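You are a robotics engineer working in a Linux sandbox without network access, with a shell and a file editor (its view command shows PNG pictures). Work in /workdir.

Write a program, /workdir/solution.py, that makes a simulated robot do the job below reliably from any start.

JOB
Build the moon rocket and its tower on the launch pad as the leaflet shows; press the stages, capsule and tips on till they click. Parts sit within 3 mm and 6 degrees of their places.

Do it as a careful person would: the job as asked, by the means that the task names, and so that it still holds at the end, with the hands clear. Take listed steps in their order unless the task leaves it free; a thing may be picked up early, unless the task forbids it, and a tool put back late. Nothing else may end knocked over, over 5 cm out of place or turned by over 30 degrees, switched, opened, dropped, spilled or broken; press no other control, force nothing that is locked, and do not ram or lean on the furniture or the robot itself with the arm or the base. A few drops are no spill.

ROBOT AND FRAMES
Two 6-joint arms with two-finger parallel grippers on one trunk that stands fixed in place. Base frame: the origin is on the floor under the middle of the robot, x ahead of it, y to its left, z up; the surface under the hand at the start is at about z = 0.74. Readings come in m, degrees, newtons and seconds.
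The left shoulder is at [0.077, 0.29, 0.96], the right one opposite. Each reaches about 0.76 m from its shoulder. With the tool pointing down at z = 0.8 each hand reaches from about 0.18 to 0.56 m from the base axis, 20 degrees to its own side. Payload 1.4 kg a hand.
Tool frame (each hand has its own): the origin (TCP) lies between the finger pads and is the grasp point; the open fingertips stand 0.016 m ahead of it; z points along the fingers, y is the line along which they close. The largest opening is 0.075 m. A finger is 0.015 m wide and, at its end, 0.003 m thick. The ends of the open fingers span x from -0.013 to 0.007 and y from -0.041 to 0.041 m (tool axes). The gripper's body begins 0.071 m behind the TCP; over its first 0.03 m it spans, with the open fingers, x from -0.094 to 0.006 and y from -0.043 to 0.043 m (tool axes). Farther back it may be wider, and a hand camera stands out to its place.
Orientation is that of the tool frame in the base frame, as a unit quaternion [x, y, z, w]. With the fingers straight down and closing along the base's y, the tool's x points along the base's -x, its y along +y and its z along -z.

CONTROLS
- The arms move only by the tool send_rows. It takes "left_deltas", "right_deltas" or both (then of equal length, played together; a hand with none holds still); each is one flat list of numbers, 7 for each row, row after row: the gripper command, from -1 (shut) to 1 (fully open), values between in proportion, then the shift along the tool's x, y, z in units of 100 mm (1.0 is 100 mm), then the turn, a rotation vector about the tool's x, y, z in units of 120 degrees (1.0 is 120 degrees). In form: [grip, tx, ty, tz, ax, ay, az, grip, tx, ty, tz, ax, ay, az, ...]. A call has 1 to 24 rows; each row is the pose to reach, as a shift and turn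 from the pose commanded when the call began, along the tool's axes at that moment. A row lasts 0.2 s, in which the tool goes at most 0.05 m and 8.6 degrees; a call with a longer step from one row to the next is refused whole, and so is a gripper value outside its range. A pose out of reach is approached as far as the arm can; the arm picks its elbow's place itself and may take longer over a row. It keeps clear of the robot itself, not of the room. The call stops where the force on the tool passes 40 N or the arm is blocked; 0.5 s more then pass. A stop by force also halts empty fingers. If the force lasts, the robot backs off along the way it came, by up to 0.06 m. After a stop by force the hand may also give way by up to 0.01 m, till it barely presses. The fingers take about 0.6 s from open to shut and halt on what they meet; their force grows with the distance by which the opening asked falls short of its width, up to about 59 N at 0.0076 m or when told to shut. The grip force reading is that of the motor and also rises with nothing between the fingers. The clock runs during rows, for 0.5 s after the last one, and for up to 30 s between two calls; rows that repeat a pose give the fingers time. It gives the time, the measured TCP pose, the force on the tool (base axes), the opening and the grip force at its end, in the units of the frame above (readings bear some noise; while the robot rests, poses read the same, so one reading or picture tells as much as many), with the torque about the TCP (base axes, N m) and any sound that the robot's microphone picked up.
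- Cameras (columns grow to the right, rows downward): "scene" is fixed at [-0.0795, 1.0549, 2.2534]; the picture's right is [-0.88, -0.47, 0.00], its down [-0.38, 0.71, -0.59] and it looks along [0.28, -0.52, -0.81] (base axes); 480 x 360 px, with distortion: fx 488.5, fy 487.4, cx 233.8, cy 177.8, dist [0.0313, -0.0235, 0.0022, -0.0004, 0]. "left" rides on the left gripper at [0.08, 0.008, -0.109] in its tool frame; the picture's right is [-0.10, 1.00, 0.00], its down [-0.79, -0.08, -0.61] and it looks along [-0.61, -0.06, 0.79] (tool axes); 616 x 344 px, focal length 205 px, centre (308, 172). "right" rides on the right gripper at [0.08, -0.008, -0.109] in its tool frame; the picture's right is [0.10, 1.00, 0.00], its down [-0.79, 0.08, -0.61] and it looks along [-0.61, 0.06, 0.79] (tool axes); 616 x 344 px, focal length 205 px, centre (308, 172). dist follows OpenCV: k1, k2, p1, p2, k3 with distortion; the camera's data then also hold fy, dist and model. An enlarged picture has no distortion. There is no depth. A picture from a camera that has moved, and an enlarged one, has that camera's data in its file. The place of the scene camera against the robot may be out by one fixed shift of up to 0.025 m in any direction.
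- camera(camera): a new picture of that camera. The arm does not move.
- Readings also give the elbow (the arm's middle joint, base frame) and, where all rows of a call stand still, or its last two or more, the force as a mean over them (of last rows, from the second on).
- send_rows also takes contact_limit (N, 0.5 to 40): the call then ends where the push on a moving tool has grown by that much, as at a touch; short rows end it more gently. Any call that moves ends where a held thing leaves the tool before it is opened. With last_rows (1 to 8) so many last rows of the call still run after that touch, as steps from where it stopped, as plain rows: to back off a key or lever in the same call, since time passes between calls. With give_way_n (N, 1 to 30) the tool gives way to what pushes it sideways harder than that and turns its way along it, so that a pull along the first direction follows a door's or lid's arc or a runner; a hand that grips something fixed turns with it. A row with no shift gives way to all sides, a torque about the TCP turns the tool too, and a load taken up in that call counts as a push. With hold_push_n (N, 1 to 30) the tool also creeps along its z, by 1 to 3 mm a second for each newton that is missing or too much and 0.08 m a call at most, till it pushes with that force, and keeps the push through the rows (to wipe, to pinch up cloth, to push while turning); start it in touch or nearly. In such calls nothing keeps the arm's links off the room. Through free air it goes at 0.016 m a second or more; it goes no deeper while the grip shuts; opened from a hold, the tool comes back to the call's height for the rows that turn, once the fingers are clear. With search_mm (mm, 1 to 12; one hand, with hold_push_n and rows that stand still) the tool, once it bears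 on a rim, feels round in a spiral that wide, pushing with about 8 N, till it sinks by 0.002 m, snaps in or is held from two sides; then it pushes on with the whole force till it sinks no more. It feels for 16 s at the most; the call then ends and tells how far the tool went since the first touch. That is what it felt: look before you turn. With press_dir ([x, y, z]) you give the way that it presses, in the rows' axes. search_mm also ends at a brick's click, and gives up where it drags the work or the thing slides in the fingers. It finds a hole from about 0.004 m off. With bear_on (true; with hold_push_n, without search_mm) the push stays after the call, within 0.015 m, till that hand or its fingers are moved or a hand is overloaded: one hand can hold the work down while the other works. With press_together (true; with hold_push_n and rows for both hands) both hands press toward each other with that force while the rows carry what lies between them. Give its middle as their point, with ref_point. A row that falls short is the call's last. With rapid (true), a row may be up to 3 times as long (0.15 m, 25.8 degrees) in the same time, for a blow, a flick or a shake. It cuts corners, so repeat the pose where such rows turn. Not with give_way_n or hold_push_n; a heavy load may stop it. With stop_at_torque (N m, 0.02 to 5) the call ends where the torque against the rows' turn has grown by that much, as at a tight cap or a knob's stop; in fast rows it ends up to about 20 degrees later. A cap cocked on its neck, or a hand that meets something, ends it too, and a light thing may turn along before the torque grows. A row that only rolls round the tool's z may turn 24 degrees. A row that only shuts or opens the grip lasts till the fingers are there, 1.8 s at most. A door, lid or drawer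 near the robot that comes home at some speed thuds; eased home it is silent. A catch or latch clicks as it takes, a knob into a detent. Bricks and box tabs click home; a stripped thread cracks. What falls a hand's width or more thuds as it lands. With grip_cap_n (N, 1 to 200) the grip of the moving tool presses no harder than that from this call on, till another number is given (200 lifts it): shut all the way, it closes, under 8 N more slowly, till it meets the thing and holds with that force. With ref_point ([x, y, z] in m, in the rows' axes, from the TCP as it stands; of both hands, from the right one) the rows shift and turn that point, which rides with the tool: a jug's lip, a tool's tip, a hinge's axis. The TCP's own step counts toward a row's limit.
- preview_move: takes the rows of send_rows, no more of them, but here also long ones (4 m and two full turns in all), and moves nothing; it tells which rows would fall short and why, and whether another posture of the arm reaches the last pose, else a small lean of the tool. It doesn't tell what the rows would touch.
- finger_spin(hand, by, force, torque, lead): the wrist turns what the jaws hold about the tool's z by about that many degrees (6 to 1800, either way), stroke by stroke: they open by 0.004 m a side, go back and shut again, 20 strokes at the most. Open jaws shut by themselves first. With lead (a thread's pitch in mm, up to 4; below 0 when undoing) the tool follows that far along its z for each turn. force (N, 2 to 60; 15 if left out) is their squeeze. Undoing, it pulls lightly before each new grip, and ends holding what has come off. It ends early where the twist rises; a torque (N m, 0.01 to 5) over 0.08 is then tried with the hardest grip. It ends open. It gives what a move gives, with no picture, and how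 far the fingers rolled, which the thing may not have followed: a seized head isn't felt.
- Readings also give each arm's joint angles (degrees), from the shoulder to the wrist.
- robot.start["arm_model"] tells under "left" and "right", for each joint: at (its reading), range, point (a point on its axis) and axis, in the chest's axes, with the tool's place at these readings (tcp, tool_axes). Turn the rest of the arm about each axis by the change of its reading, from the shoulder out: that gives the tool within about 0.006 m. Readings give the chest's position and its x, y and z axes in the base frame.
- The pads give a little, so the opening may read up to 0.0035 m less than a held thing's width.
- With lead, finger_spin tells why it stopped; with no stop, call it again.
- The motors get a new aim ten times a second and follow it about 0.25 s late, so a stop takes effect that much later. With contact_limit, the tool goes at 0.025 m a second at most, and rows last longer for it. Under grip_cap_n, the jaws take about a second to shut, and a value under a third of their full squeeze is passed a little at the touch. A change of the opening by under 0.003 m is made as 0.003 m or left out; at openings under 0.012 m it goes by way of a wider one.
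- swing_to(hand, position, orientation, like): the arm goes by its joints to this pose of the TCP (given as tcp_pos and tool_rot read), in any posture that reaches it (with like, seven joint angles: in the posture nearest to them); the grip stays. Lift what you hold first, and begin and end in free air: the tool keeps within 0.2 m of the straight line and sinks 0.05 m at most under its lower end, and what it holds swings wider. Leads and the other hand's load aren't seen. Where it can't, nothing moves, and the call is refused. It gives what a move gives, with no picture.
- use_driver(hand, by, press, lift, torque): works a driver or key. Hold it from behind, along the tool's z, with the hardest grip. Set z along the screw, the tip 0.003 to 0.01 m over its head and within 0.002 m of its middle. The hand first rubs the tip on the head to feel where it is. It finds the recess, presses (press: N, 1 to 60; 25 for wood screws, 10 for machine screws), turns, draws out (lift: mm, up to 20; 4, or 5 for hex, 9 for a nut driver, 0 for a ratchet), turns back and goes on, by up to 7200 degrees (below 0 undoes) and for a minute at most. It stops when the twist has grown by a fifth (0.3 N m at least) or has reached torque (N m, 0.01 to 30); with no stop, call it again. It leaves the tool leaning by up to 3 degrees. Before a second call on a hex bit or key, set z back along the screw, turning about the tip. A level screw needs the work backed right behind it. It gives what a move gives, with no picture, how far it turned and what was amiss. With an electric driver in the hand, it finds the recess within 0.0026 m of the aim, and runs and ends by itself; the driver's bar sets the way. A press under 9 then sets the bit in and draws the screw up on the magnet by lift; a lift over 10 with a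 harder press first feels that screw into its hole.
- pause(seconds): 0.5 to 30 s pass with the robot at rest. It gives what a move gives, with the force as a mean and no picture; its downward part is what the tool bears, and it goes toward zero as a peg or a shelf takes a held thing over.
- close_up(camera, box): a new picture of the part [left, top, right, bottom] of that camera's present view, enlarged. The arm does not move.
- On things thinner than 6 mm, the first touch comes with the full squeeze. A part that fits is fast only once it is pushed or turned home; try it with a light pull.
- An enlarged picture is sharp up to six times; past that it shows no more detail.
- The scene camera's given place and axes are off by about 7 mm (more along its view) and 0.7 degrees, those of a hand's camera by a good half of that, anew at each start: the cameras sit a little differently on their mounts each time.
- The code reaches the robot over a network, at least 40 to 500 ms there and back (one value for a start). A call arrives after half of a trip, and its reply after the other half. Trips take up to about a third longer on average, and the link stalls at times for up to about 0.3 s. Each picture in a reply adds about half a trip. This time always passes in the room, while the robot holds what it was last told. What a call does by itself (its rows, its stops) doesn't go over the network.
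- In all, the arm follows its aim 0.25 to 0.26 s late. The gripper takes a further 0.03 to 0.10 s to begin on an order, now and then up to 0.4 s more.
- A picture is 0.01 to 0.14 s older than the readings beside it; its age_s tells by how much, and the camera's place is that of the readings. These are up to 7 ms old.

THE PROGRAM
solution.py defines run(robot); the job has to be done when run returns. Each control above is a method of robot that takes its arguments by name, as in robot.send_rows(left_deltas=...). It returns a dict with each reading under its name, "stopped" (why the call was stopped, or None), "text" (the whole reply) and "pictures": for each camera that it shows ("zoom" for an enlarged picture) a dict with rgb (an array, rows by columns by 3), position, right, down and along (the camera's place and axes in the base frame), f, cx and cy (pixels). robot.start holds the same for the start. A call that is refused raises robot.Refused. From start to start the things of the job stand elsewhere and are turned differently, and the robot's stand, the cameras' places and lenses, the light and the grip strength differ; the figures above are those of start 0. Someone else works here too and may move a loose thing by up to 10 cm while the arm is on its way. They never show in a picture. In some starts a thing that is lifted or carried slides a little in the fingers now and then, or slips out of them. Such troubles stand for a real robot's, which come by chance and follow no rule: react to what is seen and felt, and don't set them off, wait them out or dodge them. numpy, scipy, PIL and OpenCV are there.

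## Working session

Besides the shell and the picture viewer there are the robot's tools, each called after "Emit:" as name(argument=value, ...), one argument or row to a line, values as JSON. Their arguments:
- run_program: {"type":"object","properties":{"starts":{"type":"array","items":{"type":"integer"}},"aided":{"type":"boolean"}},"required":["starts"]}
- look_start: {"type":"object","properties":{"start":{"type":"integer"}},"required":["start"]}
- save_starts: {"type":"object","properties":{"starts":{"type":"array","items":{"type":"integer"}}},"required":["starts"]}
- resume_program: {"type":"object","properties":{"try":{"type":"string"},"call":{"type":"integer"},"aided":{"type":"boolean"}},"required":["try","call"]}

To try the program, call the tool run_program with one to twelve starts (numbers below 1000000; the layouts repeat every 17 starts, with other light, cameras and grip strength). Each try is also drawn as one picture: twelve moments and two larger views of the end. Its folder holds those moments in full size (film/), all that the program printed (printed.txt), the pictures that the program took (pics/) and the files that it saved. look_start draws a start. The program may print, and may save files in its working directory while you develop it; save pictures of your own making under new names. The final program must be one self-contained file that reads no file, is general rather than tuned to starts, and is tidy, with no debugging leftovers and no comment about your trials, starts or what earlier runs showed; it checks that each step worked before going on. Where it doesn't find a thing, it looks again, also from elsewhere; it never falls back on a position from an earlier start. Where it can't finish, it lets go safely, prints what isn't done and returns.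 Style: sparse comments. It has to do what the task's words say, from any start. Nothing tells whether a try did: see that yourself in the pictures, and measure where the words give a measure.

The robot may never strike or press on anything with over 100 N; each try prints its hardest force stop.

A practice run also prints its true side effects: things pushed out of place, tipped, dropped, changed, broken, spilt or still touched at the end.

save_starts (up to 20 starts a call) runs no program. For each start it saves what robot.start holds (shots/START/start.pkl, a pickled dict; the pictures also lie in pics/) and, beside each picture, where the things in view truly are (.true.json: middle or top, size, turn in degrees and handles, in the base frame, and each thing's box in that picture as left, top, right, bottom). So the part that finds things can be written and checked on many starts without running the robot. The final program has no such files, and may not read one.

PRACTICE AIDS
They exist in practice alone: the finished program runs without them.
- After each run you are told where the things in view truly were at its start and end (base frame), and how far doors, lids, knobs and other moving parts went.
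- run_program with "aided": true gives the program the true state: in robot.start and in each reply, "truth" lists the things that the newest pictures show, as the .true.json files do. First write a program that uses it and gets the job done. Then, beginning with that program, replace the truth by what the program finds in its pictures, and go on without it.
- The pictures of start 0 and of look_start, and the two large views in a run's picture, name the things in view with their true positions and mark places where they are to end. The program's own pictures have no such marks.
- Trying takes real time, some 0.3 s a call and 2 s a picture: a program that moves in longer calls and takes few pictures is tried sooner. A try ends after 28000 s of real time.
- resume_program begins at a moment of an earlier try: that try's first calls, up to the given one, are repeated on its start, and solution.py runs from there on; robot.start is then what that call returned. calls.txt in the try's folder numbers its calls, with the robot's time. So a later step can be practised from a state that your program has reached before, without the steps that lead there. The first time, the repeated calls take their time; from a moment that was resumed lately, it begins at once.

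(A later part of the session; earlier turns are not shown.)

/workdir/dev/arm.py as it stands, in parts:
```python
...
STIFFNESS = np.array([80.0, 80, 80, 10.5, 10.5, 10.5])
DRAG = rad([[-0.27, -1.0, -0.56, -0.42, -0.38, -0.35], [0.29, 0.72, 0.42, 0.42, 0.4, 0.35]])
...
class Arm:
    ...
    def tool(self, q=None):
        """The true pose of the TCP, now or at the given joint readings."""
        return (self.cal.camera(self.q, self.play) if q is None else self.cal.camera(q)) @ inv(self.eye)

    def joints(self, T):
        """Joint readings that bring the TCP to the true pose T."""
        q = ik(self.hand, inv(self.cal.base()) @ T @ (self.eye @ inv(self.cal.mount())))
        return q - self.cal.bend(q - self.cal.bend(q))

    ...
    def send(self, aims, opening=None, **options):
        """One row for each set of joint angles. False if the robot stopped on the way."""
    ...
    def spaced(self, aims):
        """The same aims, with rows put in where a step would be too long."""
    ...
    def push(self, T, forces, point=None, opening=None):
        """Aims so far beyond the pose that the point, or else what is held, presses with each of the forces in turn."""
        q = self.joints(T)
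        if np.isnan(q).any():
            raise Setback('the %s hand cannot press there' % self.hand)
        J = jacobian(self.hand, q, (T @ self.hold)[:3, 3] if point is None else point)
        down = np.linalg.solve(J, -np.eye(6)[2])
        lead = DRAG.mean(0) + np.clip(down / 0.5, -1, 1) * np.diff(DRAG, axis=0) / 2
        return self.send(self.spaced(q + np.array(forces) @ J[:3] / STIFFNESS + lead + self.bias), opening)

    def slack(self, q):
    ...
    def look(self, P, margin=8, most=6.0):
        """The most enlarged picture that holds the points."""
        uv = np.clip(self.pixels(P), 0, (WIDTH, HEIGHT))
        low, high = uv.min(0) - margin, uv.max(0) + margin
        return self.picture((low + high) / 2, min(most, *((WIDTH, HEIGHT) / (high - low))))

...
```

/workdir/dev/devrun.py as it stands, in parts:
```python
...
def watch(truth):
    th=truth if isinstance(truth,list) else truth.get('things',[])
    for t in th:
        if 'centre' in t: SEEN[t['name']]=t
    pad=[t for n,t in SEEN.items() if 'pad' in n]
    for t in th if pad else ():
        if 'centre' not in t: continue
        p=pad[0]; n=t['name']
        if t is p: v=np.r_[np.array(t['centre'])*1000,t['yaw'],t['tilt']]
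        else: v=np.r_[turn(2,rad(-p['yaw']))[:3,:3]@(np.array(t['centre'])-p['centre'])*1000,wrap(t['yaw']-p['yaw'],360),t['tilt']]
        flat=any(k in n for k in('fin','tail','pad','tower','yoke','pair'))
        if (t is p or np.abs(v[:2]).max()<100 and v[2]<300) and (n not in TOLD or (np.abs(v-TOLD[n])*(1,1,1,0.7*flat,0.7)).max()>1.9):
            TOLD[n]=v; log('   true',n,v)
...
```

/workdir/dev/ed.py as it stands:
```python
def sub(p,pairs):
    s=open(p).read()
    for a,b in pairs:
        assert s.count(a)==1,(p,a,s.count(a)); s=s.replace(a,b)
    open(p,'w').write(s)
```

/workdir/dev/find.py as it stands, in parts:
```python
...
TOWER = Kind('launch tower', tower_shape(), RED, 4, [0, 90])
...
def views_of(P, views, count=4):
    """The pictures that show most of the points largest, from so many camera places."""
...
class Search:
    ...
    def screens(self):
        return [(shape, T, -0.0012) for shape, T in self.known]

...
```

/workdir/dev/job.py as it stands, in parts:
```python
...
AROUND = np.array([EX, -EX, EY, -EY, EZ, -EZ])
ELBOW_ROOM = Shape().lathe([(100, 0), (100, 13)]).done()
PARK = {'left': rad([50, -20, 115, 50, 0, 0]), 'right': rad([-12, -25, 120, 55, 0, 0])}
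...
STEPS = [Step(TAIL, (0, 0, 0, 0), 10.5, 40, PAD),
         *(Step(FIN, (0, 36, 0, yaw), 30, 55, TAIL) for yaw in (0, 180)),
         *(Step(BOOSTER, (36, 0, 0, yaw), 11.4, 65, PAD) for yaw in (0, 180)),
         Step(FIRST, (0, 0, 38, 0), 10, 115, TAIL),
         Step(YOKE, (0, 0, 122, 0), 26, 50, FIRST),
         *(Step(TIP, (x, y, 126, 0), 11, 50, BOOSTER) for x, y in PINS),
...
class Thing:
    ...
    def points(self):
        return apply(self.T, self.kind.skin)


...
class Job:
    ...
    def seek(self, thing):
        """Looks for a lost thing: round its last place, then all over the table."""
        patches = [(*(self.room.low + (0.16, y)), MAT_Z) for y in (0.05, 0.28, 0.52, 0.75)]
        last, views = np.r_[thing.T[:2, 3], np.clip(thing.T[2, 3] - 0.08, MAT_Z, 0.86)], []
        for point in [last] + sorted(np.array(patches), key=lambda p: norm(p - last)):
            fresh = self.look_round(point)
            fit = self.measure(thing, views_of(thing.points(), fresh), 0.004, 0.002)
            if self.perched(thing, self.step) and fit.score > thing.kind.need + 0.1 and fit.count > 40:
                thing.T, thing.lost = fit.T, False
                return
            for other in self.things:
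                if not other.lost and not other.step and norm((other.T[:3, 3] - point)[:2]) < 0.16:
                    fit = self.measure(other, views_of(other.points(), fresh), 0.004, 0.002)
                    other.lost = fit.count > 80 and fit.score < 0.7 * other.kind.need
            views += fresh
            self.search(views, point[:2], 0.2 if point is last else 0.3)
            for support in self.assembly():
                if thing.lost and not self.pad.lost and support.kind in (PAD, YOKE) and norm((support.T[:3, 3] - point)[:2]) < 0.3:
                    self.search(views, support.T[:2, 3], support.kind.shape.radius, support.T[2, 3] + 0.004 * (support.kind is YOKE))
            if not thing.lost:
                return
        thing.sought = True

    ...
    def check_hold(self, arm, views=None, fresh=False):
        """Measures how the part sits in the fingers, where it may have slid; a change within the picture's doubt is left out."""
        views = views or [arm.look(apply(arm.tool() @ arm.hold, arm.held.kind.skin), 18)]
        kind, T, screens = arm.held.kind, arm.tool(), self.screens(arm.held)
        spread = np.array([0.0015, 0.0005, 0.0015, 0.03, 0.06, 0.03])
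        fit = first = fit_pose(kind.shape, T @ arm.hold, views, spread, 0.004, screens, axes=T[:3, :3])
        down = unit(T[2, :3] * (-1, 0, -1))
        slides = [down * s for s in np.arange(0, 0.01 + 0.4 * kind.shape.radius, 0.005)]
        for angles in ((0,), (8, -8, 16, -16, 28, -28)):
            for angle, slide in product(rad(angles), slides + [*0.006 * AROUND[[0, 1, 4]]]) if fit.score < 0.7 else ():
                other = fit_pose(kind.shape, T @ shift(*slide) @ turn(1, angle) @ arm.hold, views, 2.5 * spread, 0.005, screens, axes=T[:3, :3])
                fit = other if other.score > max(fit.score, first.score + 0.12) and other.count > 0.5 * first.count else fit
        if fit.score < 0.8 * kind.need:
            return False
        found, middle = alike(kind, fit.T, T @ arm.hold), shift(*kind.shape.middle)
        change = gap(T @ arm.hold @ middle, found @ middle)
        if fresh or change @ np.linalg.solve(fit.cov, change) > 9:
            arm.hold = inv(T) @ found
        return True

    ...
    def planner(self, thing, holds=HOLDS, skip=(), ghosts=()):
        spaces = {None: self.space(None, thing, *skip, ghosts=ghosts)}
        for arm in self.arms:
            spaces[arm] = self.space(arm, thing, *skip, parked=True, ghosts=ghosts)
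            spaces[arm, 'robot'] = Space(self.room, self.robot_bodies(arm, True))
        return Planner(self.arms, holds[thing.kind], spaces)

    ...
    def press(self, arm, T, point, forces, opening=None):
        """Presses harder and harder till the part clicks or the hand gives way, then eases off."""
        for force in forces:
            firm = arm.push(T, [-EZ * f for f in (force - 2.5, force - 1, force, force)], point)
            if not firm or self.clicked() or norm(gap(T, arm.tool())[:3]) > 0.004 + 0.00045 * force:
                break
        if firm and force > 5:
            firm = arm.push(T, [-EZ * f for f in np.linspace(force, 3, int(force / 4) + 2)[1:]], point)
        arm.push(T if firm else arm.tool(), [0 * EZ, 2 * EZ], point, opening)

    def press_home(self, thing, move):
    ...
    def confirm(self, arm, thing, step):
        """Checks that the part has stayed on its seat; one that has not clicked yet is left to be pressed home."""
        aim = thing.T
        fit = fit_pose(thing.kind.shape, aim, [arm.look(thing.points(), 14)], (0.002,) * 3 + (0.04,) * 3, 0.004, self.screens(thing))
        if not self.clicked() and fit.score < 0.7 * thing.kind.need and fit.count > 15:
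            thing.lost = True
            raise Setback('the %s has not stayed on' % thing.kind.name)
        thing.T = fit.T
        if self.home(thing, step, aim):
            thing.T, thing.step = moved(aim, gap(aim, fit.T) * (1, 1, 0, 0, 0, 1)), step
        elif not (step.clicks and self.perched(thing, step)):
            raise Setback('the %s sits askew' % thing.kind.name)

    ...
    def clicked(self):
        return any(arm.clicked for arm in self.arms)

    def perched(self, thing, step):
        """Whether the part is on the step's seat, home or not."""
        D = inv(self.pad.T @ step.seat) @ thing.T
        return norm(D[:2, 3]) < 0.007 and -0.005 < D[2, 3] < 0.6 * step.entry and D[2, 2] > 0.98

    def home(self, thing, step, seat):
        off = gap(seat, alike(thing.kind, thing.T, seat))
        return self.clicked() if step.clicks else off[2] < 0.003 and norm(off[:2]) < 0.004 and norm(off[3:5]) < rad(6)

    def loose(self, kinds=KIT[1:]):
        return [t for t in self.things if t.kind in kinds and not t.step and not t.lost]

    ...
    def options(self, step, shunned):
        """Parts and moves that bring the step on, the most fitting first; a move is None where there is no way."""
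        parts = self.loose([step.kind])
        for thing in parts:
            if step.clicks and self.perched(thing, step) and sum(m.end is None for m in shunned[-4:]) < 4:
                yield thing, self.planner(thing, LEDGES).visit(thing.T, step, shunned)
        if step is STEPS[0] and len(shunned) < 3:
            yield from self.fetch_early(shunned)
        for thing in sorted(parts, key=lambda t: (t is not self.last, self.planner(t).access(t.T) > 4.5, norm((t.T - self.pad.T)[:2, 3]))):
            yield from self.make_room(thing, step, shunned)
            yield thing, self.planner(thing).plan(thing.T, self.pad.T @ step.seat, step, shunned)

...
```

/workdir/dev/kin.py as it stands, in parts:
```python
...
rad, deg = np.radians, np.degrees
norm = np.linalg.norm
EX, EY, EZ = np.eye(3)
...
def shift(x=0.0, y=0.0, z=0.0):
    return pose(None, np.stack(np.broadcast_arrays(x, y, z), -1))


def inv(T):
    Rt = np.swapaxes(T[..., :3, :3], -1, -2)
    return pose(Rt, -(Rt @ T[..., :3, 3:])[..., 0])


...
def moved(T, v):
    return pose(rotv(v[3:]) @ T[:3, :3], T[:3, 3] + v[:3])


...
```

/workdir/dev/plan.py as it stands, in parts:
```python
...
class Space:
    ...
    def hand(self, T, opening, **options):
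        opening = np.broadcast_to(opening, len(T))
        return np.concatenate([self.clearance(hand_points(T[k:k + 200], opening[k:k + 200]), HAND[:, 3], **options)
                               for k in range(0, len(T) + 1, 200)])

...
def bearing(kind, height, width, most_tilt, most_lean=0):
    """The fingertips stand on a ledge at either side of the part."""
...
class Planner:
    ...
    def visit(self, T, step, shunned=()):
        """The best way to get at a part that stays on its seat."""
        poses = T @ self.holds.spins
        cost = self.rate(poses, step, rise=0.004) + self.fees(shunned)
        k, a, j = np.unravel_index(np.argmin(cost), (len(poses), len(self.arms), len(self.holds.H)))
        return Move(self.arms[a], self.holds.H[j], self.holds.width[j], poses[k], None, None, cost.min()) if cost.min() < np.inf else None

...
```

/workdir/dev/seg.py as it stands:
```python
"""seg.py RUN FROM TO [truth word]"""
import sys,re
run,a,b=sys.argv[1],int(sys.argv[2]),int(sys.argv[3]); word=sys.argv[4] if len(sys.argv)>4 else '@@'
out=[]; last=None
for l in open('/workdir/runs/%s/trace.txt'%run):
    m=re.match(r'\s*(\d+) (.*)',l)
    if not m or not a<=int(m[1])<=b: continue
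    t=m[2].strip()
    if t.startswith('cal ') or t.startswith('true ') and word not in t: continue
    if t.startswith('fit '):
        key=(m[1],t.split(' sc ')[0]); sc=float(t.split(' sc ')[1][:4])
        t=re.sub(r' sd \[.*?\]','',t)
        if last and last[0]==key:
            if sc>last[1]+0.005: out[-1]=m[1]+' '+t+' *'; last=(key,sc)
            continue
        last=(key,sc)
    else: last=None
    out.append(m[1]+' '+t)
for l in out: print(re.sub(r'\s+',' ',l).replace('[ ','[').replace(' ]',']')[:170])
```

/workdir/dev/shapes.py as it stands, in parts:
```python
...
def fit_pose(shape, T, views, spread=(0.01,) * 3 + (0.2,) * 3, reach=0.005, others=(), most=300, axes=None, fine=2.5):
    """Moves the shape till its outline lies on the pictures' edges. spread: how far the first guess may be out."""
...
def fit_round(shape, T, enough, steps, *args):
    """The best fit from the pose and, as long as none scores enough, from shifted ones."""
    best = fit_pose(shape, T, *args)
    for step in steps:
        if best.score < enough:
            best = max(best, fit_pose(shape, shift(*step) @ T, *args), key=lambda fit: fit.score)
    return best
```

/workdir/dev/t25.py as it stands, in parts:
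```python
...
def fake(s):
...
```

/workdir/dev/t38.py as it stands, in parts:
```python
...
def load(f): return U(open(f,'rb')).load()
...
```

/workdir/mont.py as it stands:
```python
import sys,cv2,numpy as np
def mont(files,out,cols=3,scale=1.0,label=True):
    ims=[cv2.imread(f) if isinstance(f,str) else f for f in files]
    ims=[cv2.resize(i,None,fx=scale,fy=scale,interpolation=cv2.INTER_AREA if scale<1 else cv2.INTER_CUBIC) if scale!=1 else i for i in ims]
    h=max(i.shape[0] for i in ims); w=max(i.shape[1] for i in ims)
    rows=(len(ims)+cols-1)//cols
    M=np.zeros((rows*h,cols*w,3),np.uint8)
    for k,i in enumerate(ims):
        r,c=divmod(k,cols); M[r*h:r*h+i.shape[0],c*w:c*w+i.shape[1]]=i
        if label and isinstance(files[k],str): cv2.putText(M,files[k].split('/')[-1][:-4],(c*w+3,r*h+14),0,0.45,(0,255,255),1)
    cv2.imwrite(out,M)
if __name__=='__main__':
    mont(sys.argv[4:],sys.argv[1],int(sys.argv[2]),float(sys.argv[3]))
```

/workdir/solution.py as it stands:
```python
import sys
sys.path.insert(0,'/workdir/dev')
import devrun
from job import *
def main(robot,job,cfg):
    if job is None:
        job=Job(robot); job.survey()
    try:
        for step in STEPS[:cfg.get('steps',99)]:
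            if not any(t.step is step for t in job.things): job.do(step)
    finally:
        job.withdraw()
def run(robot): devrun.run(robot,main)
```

```bash
cd /workdir/dev; mkdir -p old7; cp kin.py vis.py shapes.py parts.py room.py find.py arm.py plan.py job.py old7/; cat > e50.py <<'E'
from ed import sub
sub('arm.py',[("""        down = np.linalg.solve(J, -np.eye(6)[2])
        lead = DRAG.mean(0) + np.clip(down / 0.5, -1, 1) * np.diff(DRAG, axis=0) / 2
        return self.send(self.spaced(q + np.array(forces) @ J[:3] / STIFFNESS + lead + self.bias), opening)
""","""        down, forces = np.linalg.solve(J, -np.eye(6)[2]), np.array(forces)
        lead = DRAG.mean(0) + np.clip(down / 0.5, -1, 1) * np.diff(DRAG, axis=0) / 2 * (forces[:, 2:] < 0)
        return self.send(self.spaced(q + forces @ J[:3] / STIFFNESS + lead + self.bias), opening)
""")])
sub('shapes.py',[("""from shifted ones.""","""from shifted and tilted ones."""),
("""fit_pose(shape, shift(*step) @ T, *args)""","""fit_pose(shape, moved(T, np.pad(step, (0, 6 - len(step)))), *args)""")])
sub('job.py',[("""ELBOW_ROOM =""","""ASKEW = [*0.005 * AROUND[:5], *(np.r_[0.003 * EZ, rad(angle) * axis] for angle in (10, 20) for axis in AROUND[:4])]
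ELBOW_ROOM ="""),
("""views_of(thing.points(), fresh), 0.004, 0.002)
            if self.perched(thing, self.step) and fit.score""","""views_of(thing.points(), fresh), 0.004, 0.002, ASKEW * self.perched(thing, self.step))
            if self.perched(thing, self.step) and fit.score"""),
("""        spread = np.array([0.0015, 0.0005, 0.0015, 0.03, 0.06, 0.03])
""","""        skew = 0.008 if kind is TOWER else 0.03
        spread = np.array([0.0015, 0.0005, 0.0015, skew, 0.06, skew])
"""),
("""(force - 2.5, force - 1, force, force)]""","""(force - 2, force - 0.5, force)]"""),
("""        arm.push(T if firm else arm.tool(), [0 * EZ, 2 * EZ], point, opening)
""","""        arm.push(T if firm else arm.tool(), np.zeros((2, 3)), point, opening)
"""),
("""        fit = fit_pose(thing.kind.shape, aim, [arm.look(thing.points(), 14)], (0.002,) * 3 + (0.04,) * 3, 0.004, self.screens(thing))
        if not self.clicked() and fit.score < 0.7 * thing.kind.need and fit.count > 15:
""","""        views, spread = [arm.look(thing.points(), 18)], (0.002,) * 3 + (0.04,) * 3
        fit = fit_round(thing.kind.shape, aim, thing.kind.need, ASKEW * (not self.clicked()), views, spread, 0.004, self.screens(thing))
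        if not self.clicked() and fit.score < 0.8 * thing.kind.need and fit.count > 15:
"""),
("""        elif not (step.clicks and self.perched(thing, step)):""","""        elif not (step.clicks and self.perched(thing, step, square=True)):"""),
("""    def perched(self, thing, step):
        \"\"\"Whether the part is on the step's seat, home or not.\"\"\"
        D = inv(self.pad.T @ step.seat) @ thing.T
        return norm(D[:2, 3]) < 0.007 and -0.005 < D[2, 3] < 0.6 * step.entry and D[2, 2] > 0.98
""","""    def perched(self, thing, step, square=False):
        \"\"\"Whether the part is on the step's seat, home or not; square: so that it can be pressed home.\"\"\"
        D = inv(self.pad.T @ step.seat) @ thing.T
        high, tilt = (0.6 * step.entry, 8) if square else (step.entry + 0.004, 25)
        return bool(norm(D[:2, 3]) < 0.007 and -0.005 < D[2, 3] < high and D[2, 2] > np.cos(rad(tilt)))
"""),
("""            if step.clicks and self.perched(thing, step) and sum(""","""            if step.clicks and self.perched(thing, step, square=True) and sum("""),
])
sub('devrun.py',[("""        if (t is p or np.abs(v[:2]).max()<100 and v[2]<300) and (n not in TOLD""","""        n+=''.join('+-'[int(c<0)] for c in (v[:2] if 'tip' in n else v[:1] if 'pair' in n else v[1:2] if 'fin' in n else ()))
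        if (t is p or np.abs(v[:2]).max()<100 and v[2]<300) and (n not in TOLD""")])
E
python3 e50.py; grep -n "def moved" -A3 kin.py; grep -n "perched" job.py; (time python3 smoke.py 4 1 0.02) 2>&1 | tail -12 | cut -c1-200
```

```text
64:def moved(T, v):
65-    return pose(rotv(v[3:]) @ T[:3, :3], T[:3, 3] + v[:3])
66-
67-
134:            fit = self.measure(thing, views_of(thing.points(), fresh), 0.004, 0.002, ASKEW * self.perched(thing, self.step))
135:            if self.perched(thing, self.step) and fit.score > thing.kind.need + 0.1 and fit.count > 40:
299:        lift = LIFT + self.step.entry * self.perched(thing, self.step)
428:        elif not (step.clicks and self.perched(thing, step, square=True)):
436:    def perched(self, thing, step, square=False):
480:            if step.clicks and self.perched(thing, step, square=True) and sum(m.end is None for m in shunned[-4:]) < 4:
497:            if self.perched(thing, step) and self.home(thing, step, self.pad.T @ step.seat):
the tail unit has not stayed on; trying again
the booster tip has not stayed on; trying again
the booster tip is not where it was; trying again
the capsule is not where it was; trying again
the capsule is not where it was; trying again
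the capsule is not where it was; trying again
The rocket and its tower stand on the pad.
896 calls 105s

real	1m47.194s
user	1m46.093s
sys	0m0.196s
```

```bash
cd /workdir/runs; ls 039_start33/ck 039_start44/ck | tr '\n' ' '; sed -n 470,480p 039_start33/calls.txt | cut -c1-100
```

```text
039_start33/ck: 1028.pkl 108.pkl 1092.pkl 1122.pkl 142.pkl 166.pkl 200.pkl 231.pkl 263.pkl 298.pkl 320.pkl 356.pkl 392.pkl 412.pkl 437.pkl 472.pkl 494.pkl 514.pkl 534.pkl 556.pkl 592.pkl 611.pkl 635.pkl 669.pkl 688.pkl 713.pkl 75.pkl 750.pkl 770.pkl 804.pkl 849.pkl 884.pkl 904.pkl 938.pkl 961.pkl  039_start44/ck: 110.pkl 143.pkl 179.pkl 211.pkl 245.pkl 268.pkl 293.pkl 330.pkl 349.pkl 383.pkl 406.pkl 440.pkl 457.pkl 482.pkl 519.pkl 536.pkl 559.pkl 592.pkl 610.pkl 635.pkl 641.pkl 696.pkl 719.pkl 760.pkl 77.pkl 800.pkl 837.pkl 470 690.8 s send_rows
471 692.0 s pause
472 692.1 s close_up
473 696.1 s send_rows
474 700.1 s send_rows
475 701.3 s pause
476 701.4 s close_up
477 701.7 s close_up
478 703.5 s send_rows
479 704.6 s pause
480 704.8 s close_up
```

```bash
cd /workdir/dev; echo '{"resume":"/workdir/runs/039_start33/ck/472.pkl"}' > cfg.json
```

```text
(no output)
```

Emit:
resume_program(
  try="039_start33",
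  call=472,
  aided=true,
)

```text
start 33: the program ran to its end; ended at 1245 s after 350 calls; force stops 0; side effects: none; picture: runs/040_start33/film.png
truly, at the start (base frame, m): launch pad middle [0.547, 0.084, 0.764], turned -143.0 degrees; tail unit middle [0.656, 0.251, 0.772], turned -92.0 degrees; tail fin middle [0.422, 0.31, 0.775], turned -90.0 degrees; short booster pair middle [0.375, 0.143, 0.816], turned -55.0 degrees; tail fin middle [0.422, 0.385, 0.775], turned -90.0 degrees; short booster pair middle [0.644, 0.386, 0.816], turned -35.0 degrees; booster yoke middle [0.344, -0.11, 0.754], turned -99.0 degrees; launch tower middle [0.612, -0.125, 0.833], turned -90.0 degrees; first stage middle [0.496, 0.313, 0.77], turned 162.0 degrees; red booster tip middle [0.368, 0.007, 0.759], turned -174.0 degrees; red booster tip middle [0.44, -0.186, 0.759], turned -58.0 degrees; red booster tip middle [0.538, -0.302, 0.759], turned 1.0 degrees; red booster tip middle [0.401, -0.235, 0.759], turned -149.0 degrees; second stage middle [0.622, -0.206, 0.768], turned -8.0 degrees; crew capsule middle [0.558, -0.365, 0.761], turned 113.0 degrees; nose spike middle [0.555, -0.238, 0.755], turned 5.0 degrees
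truly, at the end (base frame, m): launch pad middle [0.547, 0.084, 0.764], turned -143.0 degrees; tail unit middle [0.547, 0.084, 0.79], turned -142.0 degrees; tail fin middle [0.569, 0.055, 0.794], turned -142.0 degrees; short booster pair middle [0.518, 0.062, 0.834], turned -142.0 degrees; tail fin middle [0.525, 0.113, 0.794], turned 38.0 degrees; short booster pair middle [0.576, 0.106, 0.834], turned -143.0 degrees; booster yoke middle [0.547, 0.084, 0.895], turned 38.0 degrees; launch tower middle [0.515, -0.003, 0.851], turned -52.0 degrees; first stage middle [0.547, 0.084, 0.859], turned 120.0 degrees; red booster tip middle [0.565, 0.119, 0.91], turned 106.0 degrees; red booster tip middle [0.586, 0.092, 0.91], turned -134.0 degrees; red booster tip middle [0.529, 0.049, 0.91], turned -135.0 degrees; red booster tip middle [0.508, 0.076, 0.91], turned 168.0 degrees; second stage middle [0.547, 0.084, 0.93], turned -135.0 degrees; crew capsule middle [0.547, 0.084, 0.965], turned -132.0 degrees; nose spike middle [0.547, 0.084, 0.991], turned 154.0 degrees
```

```bash
cd /workdir/dev; python3 seg.py 040_start33 0 2000 | grep '!!\|SETB\|DONE\|push' | cut -c1-110 | awk '/push/ && !/\[0. 0. 0.\]/ && !/-2[0-9]/ {next} {print}'
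```

```text
489 push err [-6.1 2.3 -10.6 0.6 1.6 -0.3] F [1.2 -0.1 18.5] w 10.2 [-0. -0. -20.]
490 !! stopped in row 3 (left hand): the arm was blocked; the commanded pose is now the measured one ['heard: 
492 push err [1.8 -2. -2.7 -0.8 -0.5 -0.2] F [0.1 -0.1 2.3] w 8.1 [-0. -0. -24.]
493 push err [-5.4 2.6 -1.9 0.7 1.4 0.1] F [-1.8 0.8 0.9] w 13.9 [0. 0. 0.]
494 DONE booster tip True
526 !! None ['heard: snap']
528 push err [-0.3 -1.4 -0.6 -0.4 -0.2 -0.2] F [-0.1 -1.6 -0.3] w 23.9 [0. 0. 0.]
532 DONE booster tip True
587 push err [0.2 0.8 0. 0.3 -0.4 0.2] F [-0.4 1.3 0.5] w 23.9 [0. 0. 0.]
607 !! None ['heard: snap']
609 push err [-1.8 1.4 -3. 0.4 0.3 0.2] F [-1.9 1.5 -0.5] w 14.6 [0. 0. 0.]
610 DONE booster tip True
669 push err [0.3 1. 2.5 0.7 -0.2 0.2] F [-2.6 2.6 -0.8] w 33.5 [0. 0. 0.]
688 !! None ['heard: snap']
690 push err [-2. -0.3 0.9 -0.3 0.1 -0.2] F [-1.6 1.3 -0.7] w 24.5 [0. 0. 0.]
691 DONE second stage True
724 push err [-0.8 -0.7 1.3 0.1 0. -0.2] F [-1.3 -2. -1.1] w 33.8 [0. 0. 0.]
743 push err [-3.6 1.3 -5.4 0.3 1. -0.2] F [-0.1 -1.1 17.3] w 9.3 [-0. -0. -20.]
744 push err [-4.3 1.7 -8.4 0.5 1.5 -0.2] F [0.8 -0.2 21.2] w 9.3 [-0. -0. -24.]
745 !! stopped in row 3 (left hand): the arm was blocked (hand on something outside); the commanded pose is no
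747 push err [2. -0.4 -1.3 -0.3 -0.5 0.2] F [0.6 0.1 1.7] w 9.3 [-0. -0. -27.]
748 push err [-0.5 0.2 -1. 0.1 0.1 -0.] F [0. 0.4 2.2] w 15.5 [0. 0. 0.]
749 DONE capsule True
781 !! None ['heard: snap']
783 push err [0.9 0.6 -0.8 -0. -0.1 0.] F [0.6 -0.5 0.] w 13.9 [0. 0. 0.]
787 DONE spike True
817 push err [0.2 -0.1 -0.5 0.2 -0. 0.] F [-0.9 -0.7 -1.] w 21.4 [0. 0. 0.]
821 DONE launch tower False
```

```bash
cd /workdir/runs; cat 03[2-9]*/trace.txt 040*/trace.txt | grep DONE | cut -c6- | sort | uniq -c; grep -l "DONE spike False" 03[2-9]*/trace.txt; cd ../dev; python3 seg.py 040_start33 774 787 spike | cut -c1-130; python3 seg.py 039_start38 778 787 spike | cut -c1-130
```

```text
     35 DONE booster pair False
     49 DONE booster tip True
     10 DONE capsule True
     36 DONE fin False
     11 DONE first stage True
     19 DONE launch tower False
     11 DONE second stage True
     12 DONE spike False
      2 DONE spike True
     18 DONE tail unit False
     17 DONE yoke False
034_start52/trace.txt
034_start56/trace.txt
034_start57/trace.txt
034_start58/trace.txt
037_start29/trace.txt
037_start30/trace.txt
037_start31/trace.txt
037_start43/trace.txt
039_start32/trace.txt
039_start33/trace.txt
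039_start42/trace.txt
039_start51/trace.txt
774 true nose spike [-1.6 1.2 256. -64. 0.]
774 line err [1.6 -0.3 -0.1 0.1 0.2 -0.] F [3.3 1.8 1.1] w 13.9
774 settle err [1.6 -0.3 -0.1 0.1 0.2 -0.] F [3.3 1.8 1.1] w 13.9
775 true nose spike [-1.6 1.2 242. -64. 1.]
775 line err [1. -0.8 -0.2 -0.4 0.1 -0.] F [1.9 1.7 0.9] w 13.9
777 fit check_hold spike sc 0.93 n 32 d [0.1 0. -0. -0.1 0.1 0.] true [0.8 -0.4 -0.8] y153.0 t1
777 fit sight_host capsule sc 0.84 n 97 d [-0. -0.4 0.1 0. -0. 0.] true [0.9 -0.7 -0.7] y-132.0 t0
778 true nose spike [-0.6 -0.8 237. -63. 0.]
778 line err [-0.1 1. 0.6 0.2 0.1 0.4] F [2.2 1.9 0.3] w 13.9
779 true nose spike [-2.2 0.4 234. -64. 1.]
779 line err [1.8 0.8 3.7 0.5 -0.7 -0.1] F [2.8 1.2 1.5] w 13.9
780 true nose spike [-5. 0. 234. -64. 2.]
780 line err [3.4 2.9 6.9 1.1 -1.4 0.] F [-0.6 -1.5 1.] w 13.9
781 true nose spike [1.2 1.6 227. -64. 1.]
781 !! None ['heard: snap']
781 push err [-1.7 -1.4 -3.4 -0.4 0.4 0.] F [0.2 -0.8 1.6] w 13.9 [0. 0. -2.5]
781 LOWER spike True [-1.8 -1.5 -0.7 -0.4 0.4 0.]
782 true nose spike [-0.8 0.6 227. -63. 1.]
782 push err [0.7 0.5 -1.9 -0. -0. 0.] F [1.4 1. 5.] w 13.9 [-0. -0. -4.]
783 push err [0.9 0.6 -0.8 -0. -0.1 0.] F [0.6 -0.5 0.] w 13.9 [0. 0. 0.]
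784 grip 27.9 -> 27.9 f 0.0
785 line err [1.2 0.3 2.4 0.2 -0.3 -0.1] F [1.4 1.2 0.1] w 27.9
787 fit confirm spike sc 0.94 n 57 d [-0.1 -0. 0.4 0.1 -0.1 0.] true [0.9 -0.7 -0.6] y154.0 t0
787 DONE spike True
787 PLAN t1199 cpu50 launch tower [609.8 -124.9 748.] right cost 1.3 w22 tilt -30->-30 seat H[-3.9 0. 119.7]
778 fit check_hold spike sc 0.93 n 31 d [0. 0.3 -0. -0.1 0. -0.] true [8.1 0.4 0.2] y-112.0 t0
778 fit sight_host capsule sc 0.78 n 98 d [-0. -0. 0.4 0. -0. 0.] true [7.8 -0.4 -0.1] y55.0 t0
779 line err [0.3 -0.5 3.5 -0. -0. 0.1] F [2.5 0.4 -0.3] w 14.3
780 true nose spike [-0.4 2. 233. -100. 1.]
780 line err [0.2 1. -0.1 0.2 -0.3 0.2] F [1. -0.4 0.3] w 14.3
781 true nose spike [1.3 3.4 229. -101. 1.]
781 line err [2.9 0.8 3.8 0.5 -0.8 -0.] F [0.7 0.3 2.4] w 14.3
781 LOWER spike True [3.1 0.9 1.4 0.5 -0.8 -0.]
782 !! None ['heard: snap']
782 push err [0.6 0.2 -0.3 0.3 -0.7 0.1] F [0.2 -0.3 2.8] w 14.3 [-0. -0. -4.]
783 true nose spike [0.6 2.2 227. -100. 1.]
783 push err [0. 0.2 -0.1 0.3 -0.5 0.2] F [-2.2 -0.5 -1.6] w 14.3 [0. 0. 2.]
784 true nose spike [0. 0. 227. -100. 0.]
784 grip 28.3 -> 28.2 f 0.0
785 line err [0.4 -0. 1.8 0.1 -0.8 0.3] F [-0.2 0.3 -0.8] w 28.2
787 fit confirm spike sc 0.88 n 59 d [1. -0.1 0.6 -0.2 -0.1 0.] true [7.8 -0.4 -0.2] y-112.0 t0
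787 DONE spike True
787 PLAN t1313 cpu111 launch tower [560.3 -185.1 748.] right cost 1.9 w22 tilt -30->-30 seat H[-6.4 0. 124.]
```

```bash
cd /workdir; ls pics | head -40; ls -d runs/00[0-9]* | head -20; grep -il leaflet runs/00[0-5]*/printed.txt | head
```

```text
a.png
b.png
scenes0.png
scenes1.png
runs/002_start9
runs/003_start9
runs/004_start9
runs/005_start1
runs/005_start4
runs/005_start9
runs/006_start1
runs/006_start4
runs/006_start9
runs/007_start7
runs/007_start8
runs/008_start12
runs/009_start9
```

```bash
cd /workdir; ls; ls runs/002_start9 runs/002_start9/pics | head -40; grep -n "def find_leaflet" -A22 dev/room.py; python3 - <<'E'
import json
d=json.load(open('/workdir/start0/pics/000_scene.true.json')) if __import__('os').path.exists('/workdir/start0/pics/000_scene.true.json') else None
print(str(d)[:600])
E
```

```text
__pycache__
dev
mont.py
pics
runs
shots
solution.py
start0
runs/002_start9:
calls.txt
film
film.png
pics
printed.txt
solution.py

runs/002_start9/pics:
000_left.json
000_left.png
000_right.json
000_right.png
000_scene.json
000_scene.png
001_zoom.json
001_zoom.png
002_zoom.json
002_zoom.png
003_zoom.json
003_zoom.png
004_zoom.json
004_zoom.png
005_zoom.json
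005_zoom.png
006_zoom.json
006_zoom.png
007_zoom.json
007_zoom.png
008_zoom.json
008_zoom.png
009_zoom.json
009_zoom.png
011_zoom.json
011_zoom.png
012_zoom.json
012_zoom.png
013_zoom.json
013_zoom.png
014_zoom.json
78:    def find_leaflet(self, views):
79-        """It stands where no picture shows the table; it leans back from the front edge of that patch."""
80-        P = lattice((self.high[0] - 0.03, self.low[1] - 0.15), self.high + (0.22, 0), 0.004, TABLE_Z)
81-        seen = np.array([v.sample(self.labels(v), P) for v in views])
82-        covered = (seen > GROUND).sum(0) > 3 * (seen == GROUND).sum(0)
83-        covered = cv2.morphologyEx(covered.astype(np.uint8), cv2.MORPH_CLOSE, np.ones((3, 3)))
84-        count, parts, stats, _ = cv2.connectedComponentsWithStats(cv2.morphologyEx(covered, cv2.MORPH_OPEN, np.ones((5, 25))))
85-        if count < 2:
86-            return
87-        patch = parts == 1 + np.argmax(stats[1:, cv2.CC_STAT_AREA])
88-        columns = np.nonzero(patch.any(0))[0]
89-        x, y = P[patch.argmax(0)[columns], columns, :2].T
90-        slope, base = theilslopes(x, y, method='joint')[:2]
91-        y = y[np.abs(x - base - slope * y) < 0.012]
92-        middle = (y.min() + y.max()) / 2
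93-        lean = shift(z=0.007) @ turn(1, rad(29))
94-        T = shift(base + slope * middle - 0.009, middle, TABLE_Z) @ turn(2, -np.arctan(slope)) @ lean
95-        self.leaflet = [(LEAFLET, fit_pose(CARD, T, views, (0.006, 0.02, 1e-5, 1e-5, 1e-5, 0.03), 0.02).T @ inv(lean))]
96-
97-    def find_cloth(self, views):
98-        P = lattice((self.low[0], self.high[1]), self.high + 0.3, 0.01, TABLE_Z + 0.015)
99-        seen = np.array([v.sample((1 + cloth_mask(v)) * clear_of_fingers(v), P) for v in views])
100-        patch = P[(seen == 2).sum(0) > 0.4 * (seen > 0).sum(0) + 0.5, :2] / MM
None
```

```bash
cd /workdir; python3 mont.py pics/a.png 6 0.33 $(ls runs/002_start9/pics/0*_zoom.png | head -30); cat runs/002_start9/solution.py | head -30
```

```text
def run(robot):
    for box in ([270,0,470,150],[270,50,470,200],[290,10,370,70],[350,30,430,90],[390,50,470,110],[265,55,345,115],[320,70,400,130],[360,90,440,150],[270,100,350,160],[330,130,410,190],
                [200,125,310,210],[80,70,160,160],[160,100,240,230],[310,130,390,220],[215,210,325,295],[360,215,440,275]):
        robot.close_up(camera="scene", box=box)
```

View /workdir/pics/a.png

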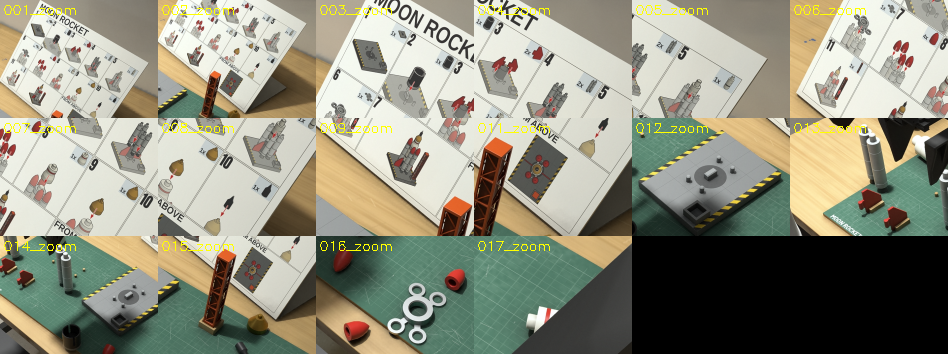

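```bash
cd /workdir; P=runs/002_start9/pics; python3 mont.py pics/a.png 2 1.2 $P/003_zoom.png $P/004_zoom.png $P/007_zoom.png $P/008_zoom.png
```

```text
(no output)
```

View /workdir/pics/a.png

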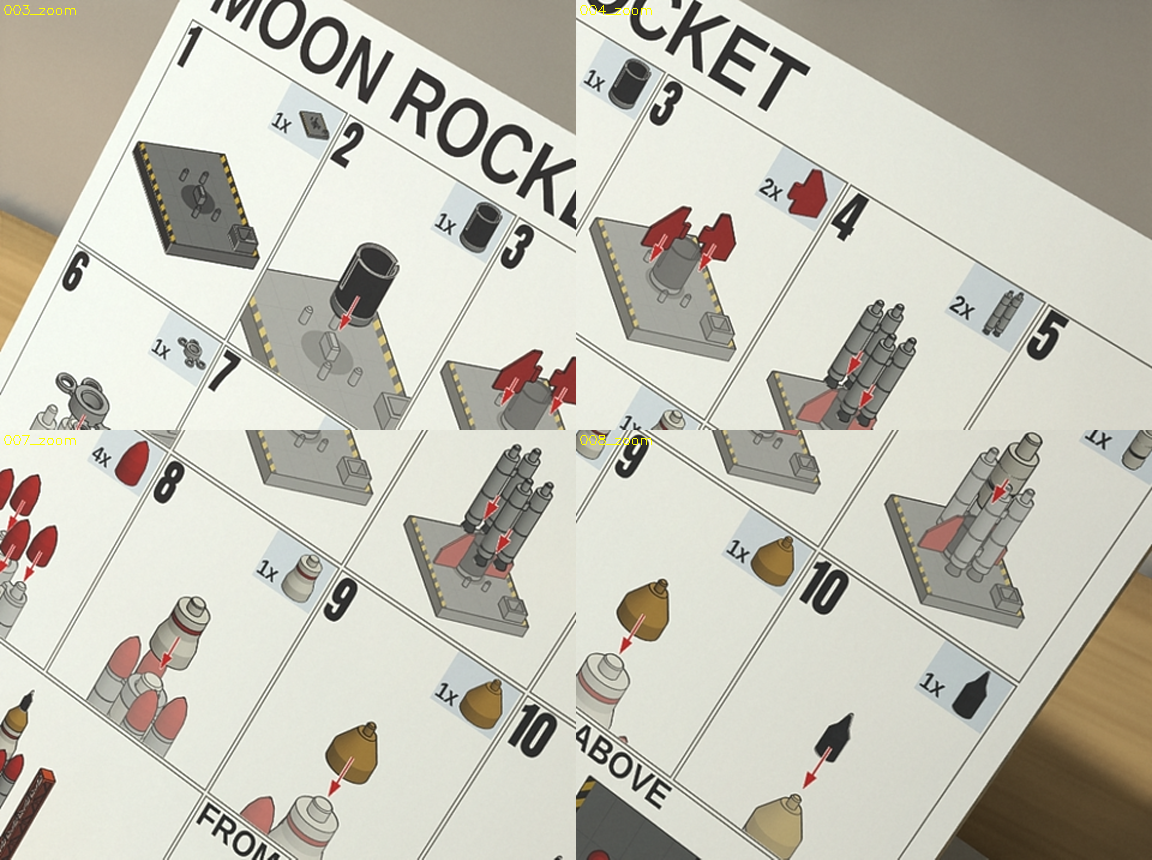

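```bash
cd /workdir/dev; cat t25.py | head -50
```

```text
import os; os.environ['OMP_NUM_THREADS']=os.environ['OPENBLAS_NUM_THREADS']='1'
import sys,pickle,time
from job import *
np.set_printoptions(precision=0,suppress=True,linewidth=200)
K={k.name:k for k in KIT}
def fake(s):
    f,R0,cals,eyes=pickle.load(open(f'/tmp/fd{s}.pkl','rb')); R=Room(R0.low); R.leaflet=[(LEAFLET,T) for _,T in R0.leaflet]; R.fixtures+=R0.fixtures[2:]
    job=Job.__new__(Job); job.room=R; job.arms=[]; job.things=[]; job.last=None
    for h in BASE:
        a=Arm.__new__(Arm); a.hand=h; a.cal=cals[h]; a.eye=eyes[h]; a.q=PARK[h]; a.play=np.zeros(6); a.opening=a.width=0.05; a.held=None; job.arms.append(a)
    for n,T in f:
        t=Thing(K[n],K[n].resting(T,R)); t.lost=False; job.things.append(t)
        if K[n] in STANDS: R.fixtures.append((STANDS[K[n]],t.T))
        if K[n] is PAD: job.pad=t
    return job
tilt=lambda T:deg(np.arccos(-T[2,2]))*(1 if T[2,0]>0 else -1)
def chain(job,verbose=False):
    out=[]
    for step in STEPS:
        txt=step.kind.name.split()[-1 if step.kind in(TIP,TOWER) else 0]+':'; worst=0
        for hop in range(9):
            t,m=next((o for o in job.options(step,[]) if o[1]),(None,None))
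            if m is None: txt+='FAIL'; worst=99; t=job.loose([step.kind])[0]; break
            if t is not job.last: txt+=' %s%s'%('' if t.kind is step.kind else '<'+t.kind.name+'>',t.T[:2,3]*1000); worst+=10*(t.kind is not step.kind)
            job.last=t
            a=m.arm; T0,T1=m.start@m.H,m.end@m.H; worst=max(worst,m.cost)
            a.held=None; a.opening=a.width=m.width+0.01; ok=job.space(a).route(a,a.joints(T0@shift(z=-BACK))) is not None
            a.q=a.joints(shift(z=LIFT+0.01)@T0@shift(z=-.025)); a.held=t; a.hold=inv(m.H); a.opening=a.width=m.width
            ok2=not np.isnan(a.q).any() and job.space(a,t).route(a,a.joints(shift(z=step.rise)@T1 if m.rest is None else shift(z=LIFT+0.01)@T1@shift(z=-.025))) is not None; a.q=PARK[a.hand]; a.held=None
            worst+=10*(not ok or not ok2)
            txt+=' %s%.1f(%d,%d|e%.0f,%.0f)%s%s%s'%(a.hand[0].upper(),m.cost,tilt(T0),tilt(T1),deg(a.joints(T0)[2]),deg(a.joints(T1)[2]),'' if ok else '!in','' if ok2 else '!out','' if m.rest is None else 'u' if m.rest[2,2]>.99 else 'l')
            if m.rest is None: break
            t.T=m.rest
        t.T,t.step=job.pad.T@step.seat,step
        if step.clicks:
            m=job.planner(t,LEDGES).visit(t.T,step)
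            txt+=' V'+('%s%.1f(%d,e%.0f)'%(m.arm.hand[0],m.cost,tilt(m.start@m.H),deg(m.arm.joints(m.start@m.H)[2])) if m else 'FAIL')
            if not m or m.cost>3: worst=99
        if worst>5.5 or verbose: out.append(txt)
    return out
if __name__=='__main__':
    for s in map(int,sys.argv[1:]):
        t0=time.time(); job=fake(s); print(s,'pad',job.pad.T[:2,3]*1000,'mat',job.room.low*1000,*chain(job),'%.0fs'%(time.time()-t0),sep='\n   ' if 0 else ' | ',flush=True)
```

```bash
cd /workdir/dev; cat > t43.py <<'E'
from t25 import *
import glob
opts={k:bearing(SPIKE,19.5,10,*k) for k in ((7.5,15),(15,15),(22.5,15),(30,15),(37.5,15),(45,15))}
for f in sorted(glob.glob('/tmp/fd*.pkl'),key=lambda f:int(f[7:-4])):
    s=int(f[7:-4]); job=fake(s)
    for step in STEPS[:-1]:
        t=job.loose([step.kind])[0]; t.T,t.step=job.pad.T@step.seat,step
    txt=''
    for k,h in opts.items():
        m=job.planner(t,{SPIKE:h}).visit(t.T,step)
        if m:
            R=m.H[:3,:3]; txt+=' | %s%.1f t%.0f l%.0f e%.0f'%(m.arm.hand[0],m.cost,deg(np.arcsin(R[2,0])),deg(np.arcsin(R[2,1])),deg(m.arm.joints(m.start@m.H)[2]))
        else: txt+=' | FAIL'
    print(s,job.pad.T[:2,3]*1000,txt)
E
python3 t43.py
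```

```text
0 [573. 174.]  | l2.5 t7 l15 e56 | l2.0 t7 l15 e56 | l1.8 t14 l15 e63 | l1.7 t14 l15 e63 | l1.7 t14 l15 e63 | l1.7 t14 l15 e63
1 [420. 150.]  | l1.4 t-0 l-15 e91 | l1.4 t-0 l-15 e91 | l1.4 t7 l15 e96 | l1.4 t7 l15 e96 | l1.4 t7 l15 e96 | l1.4 t7 l15 e96
2 [470. 100.]  | FAIL | l2.3 t14 l-15 e70 | l1.9 t14 l-15 e70 | l1.8 t22 l-15 e75 | l1.8 t22 l-15 e75 | l1.8 t22 l-15 e75
3 [475.  71.]  | l2.3 t7 l15 e67 | l1.8 t7 l15 e67 | l1.7 t7 l15 e67 | l1.7 t14 l15 e72 | l1.7 t14 l15 e72 | l1.7 t14 l15 e72
4 [404.  12.]  | l1.7 t-0 l-15 e70 | r1.6 t7 l-15 e72 | r1.5 t7 l-15 e72 | r1.5 t7 l-15 e72 | r1.5 t7 l-15 e72 | r1.5 t7 l-15 e72
5 [514. 142.]  | l2.3 t7 l15 e70 | l1.9 t7 l15 e70 | l1.7 t14 l15 e75 | l1.6 t14 l15 e75 | l1.6 t14 l15 e75 | l1.6 t14 l15 e75
6 [473. 132.]  | l1.6 t-0 l15 e74 | l1.6 t7 l15 e78 | l1.5 t7 l15 e78 | l1.5 t7 l15 e78 | l1.5 t7 l15 e78 | l1.5 t7 l15 e78Traceback (most recent call last):
  File "/workdir/dev/t43.py", line 5, in <module>
    s=int(f[7:-4]); job=fake(s)
                        ~~~~^^^
  File "/workdir/dev/t25.py", line 7, in fake
    f,R0,cals,eyes=pickle.load(open(f'/tmp/fd{s}.pkl','rb')); R=Room(R0.low); R.leaflet=[(LEAFLET,T) for _,T in R0.leaflet]; R.fixtures+=R0.fixtures[2:]
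                                                                                                                                         ^^^^^^^^^^^
AttributeError: 'Room' object has no attribute 'fixtures'
```

```bash
cd /workdir/dev; ls /tmp/fd*.pkl | tr '\n' ' '; sed -i 's/    s=int(f\[7:-4\]); job=fake(s)/    s=int(f[7:-4])\n    try: job=fake(s)\n    except AttributeError: continue/; s/for k in ((7.5,15),(15,15),(22.5,15),(30,15),(37.5,15),(45,15))/for k in ((22.5,7.5),(22.5,15),(30,7.5),(30,15))/' t43.py; python3 t43.py
```

```text
/tmp/fd0.pkl /tmp/fd1.pkl /tmp/fd10.pkl /tmp/fd11.pkl /tmp/fd12.pkl /tmp/fd13.pkl /tmp/fd14.pkl /tmp/fd15.pkl /tmp/fd16.pkl /tmp/fd2.pkl /tmp/fd3.pkl /tmp/fd4.pkl /tmp/fd5.pkl /tmp/fd6.pkl /tmp/fd7.pkl /tmp/fd8.pkl /tmp/fd9.pkl 0 [573. 174.]  | FAIL | l1.8 t14 l15 e63 | l2.0 t-30 l7 e54 | l1.7 t14 l15 e63
1 [420. 150.]  | l1.7 t-15 l-7 e78 | l1.4 t7 l15 e96 | l1.5 t-23 l0 e84 | l1.4 t7 l15 e96
2 [470. 100.]  | FAIL | l1.9 t14 l-15 e70 | l1.9 t-30 l7 e66 | l1.8 t22 l-15 e75
3 [475.  71.]  | l2.4 t22 l7 e65 | l1.7 t7 l15 e67 | l1.8 t-30 l0 e63 | l1.7 t14 l15 e72
4 [404.  12.]  | l1.9 t-22 l-7 e64 | r1.5 t7 l-15 e72 | l1.7 t-22 l-7 e64 | r1.5 t7 l-15 e72
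5 [514. 142.]  | l2.4 t22 l7 e68 | l1.7 t14 l15 e75 | l1.8 t-30 l0 e66 | l1.6 t14 l15 e75
6 [473. 132.]  | l1.9 t-22 l-7 e67 | l1.5 t7 l15 e78 | l1.6 t-22 l-7 e67 | l1.5 t7 l15 e78
8 [482.  76.]  | l2.2 t-22 l-7 e54 | l1.6 t7 l15 e67 | l1.8 t-30 l0 e66 | l1.6 t14 l15 e71
9 [508. 178.]  | l2.1 t-22 l7 e60 | l1.6 t7 l-15 e74 | l1.8 t-30 l0 e71 | l1.6 t14 l15 e78
10 [404. 108.]  | l1.8 t15 l7 e89 | l1.5 t7 l15 e90 | l1.6 t-22 l7 e82 | l1.5 t7 l15 e90
11 [486. 153.]  | l1.8 t15 l7 e75 | l1.5 t7 l-15 e77 | l1.6 t-22 l7 e67 | l1.4 t7 l-15 e77
12 [490. 190.]  | l1.9 t-22 l7 e68 | l1.5 t7 l-15 e79 | l1.6 t-22 l7 e68 | l1.5 t7 l-15 e79
13 [465. 194.]  | l1.7 t15 l7 e82 | l1.4 t-0 l15 e82 | l1.5 t-23 l0 e74 | l1.4 t7 l15 e84
14 [420. 200.]  | l1.7 t-15 l7 e81 | l1.4 t-0 l15 e94 | l1.5 t-23 l0 e87 | l1.4 t7 l15 e96
16 [545.  84.]  | FAIL | l2.1 t14 l15 e53 | l2.4 t30 l7 e52 | l2.0 t22 l15 e61
```

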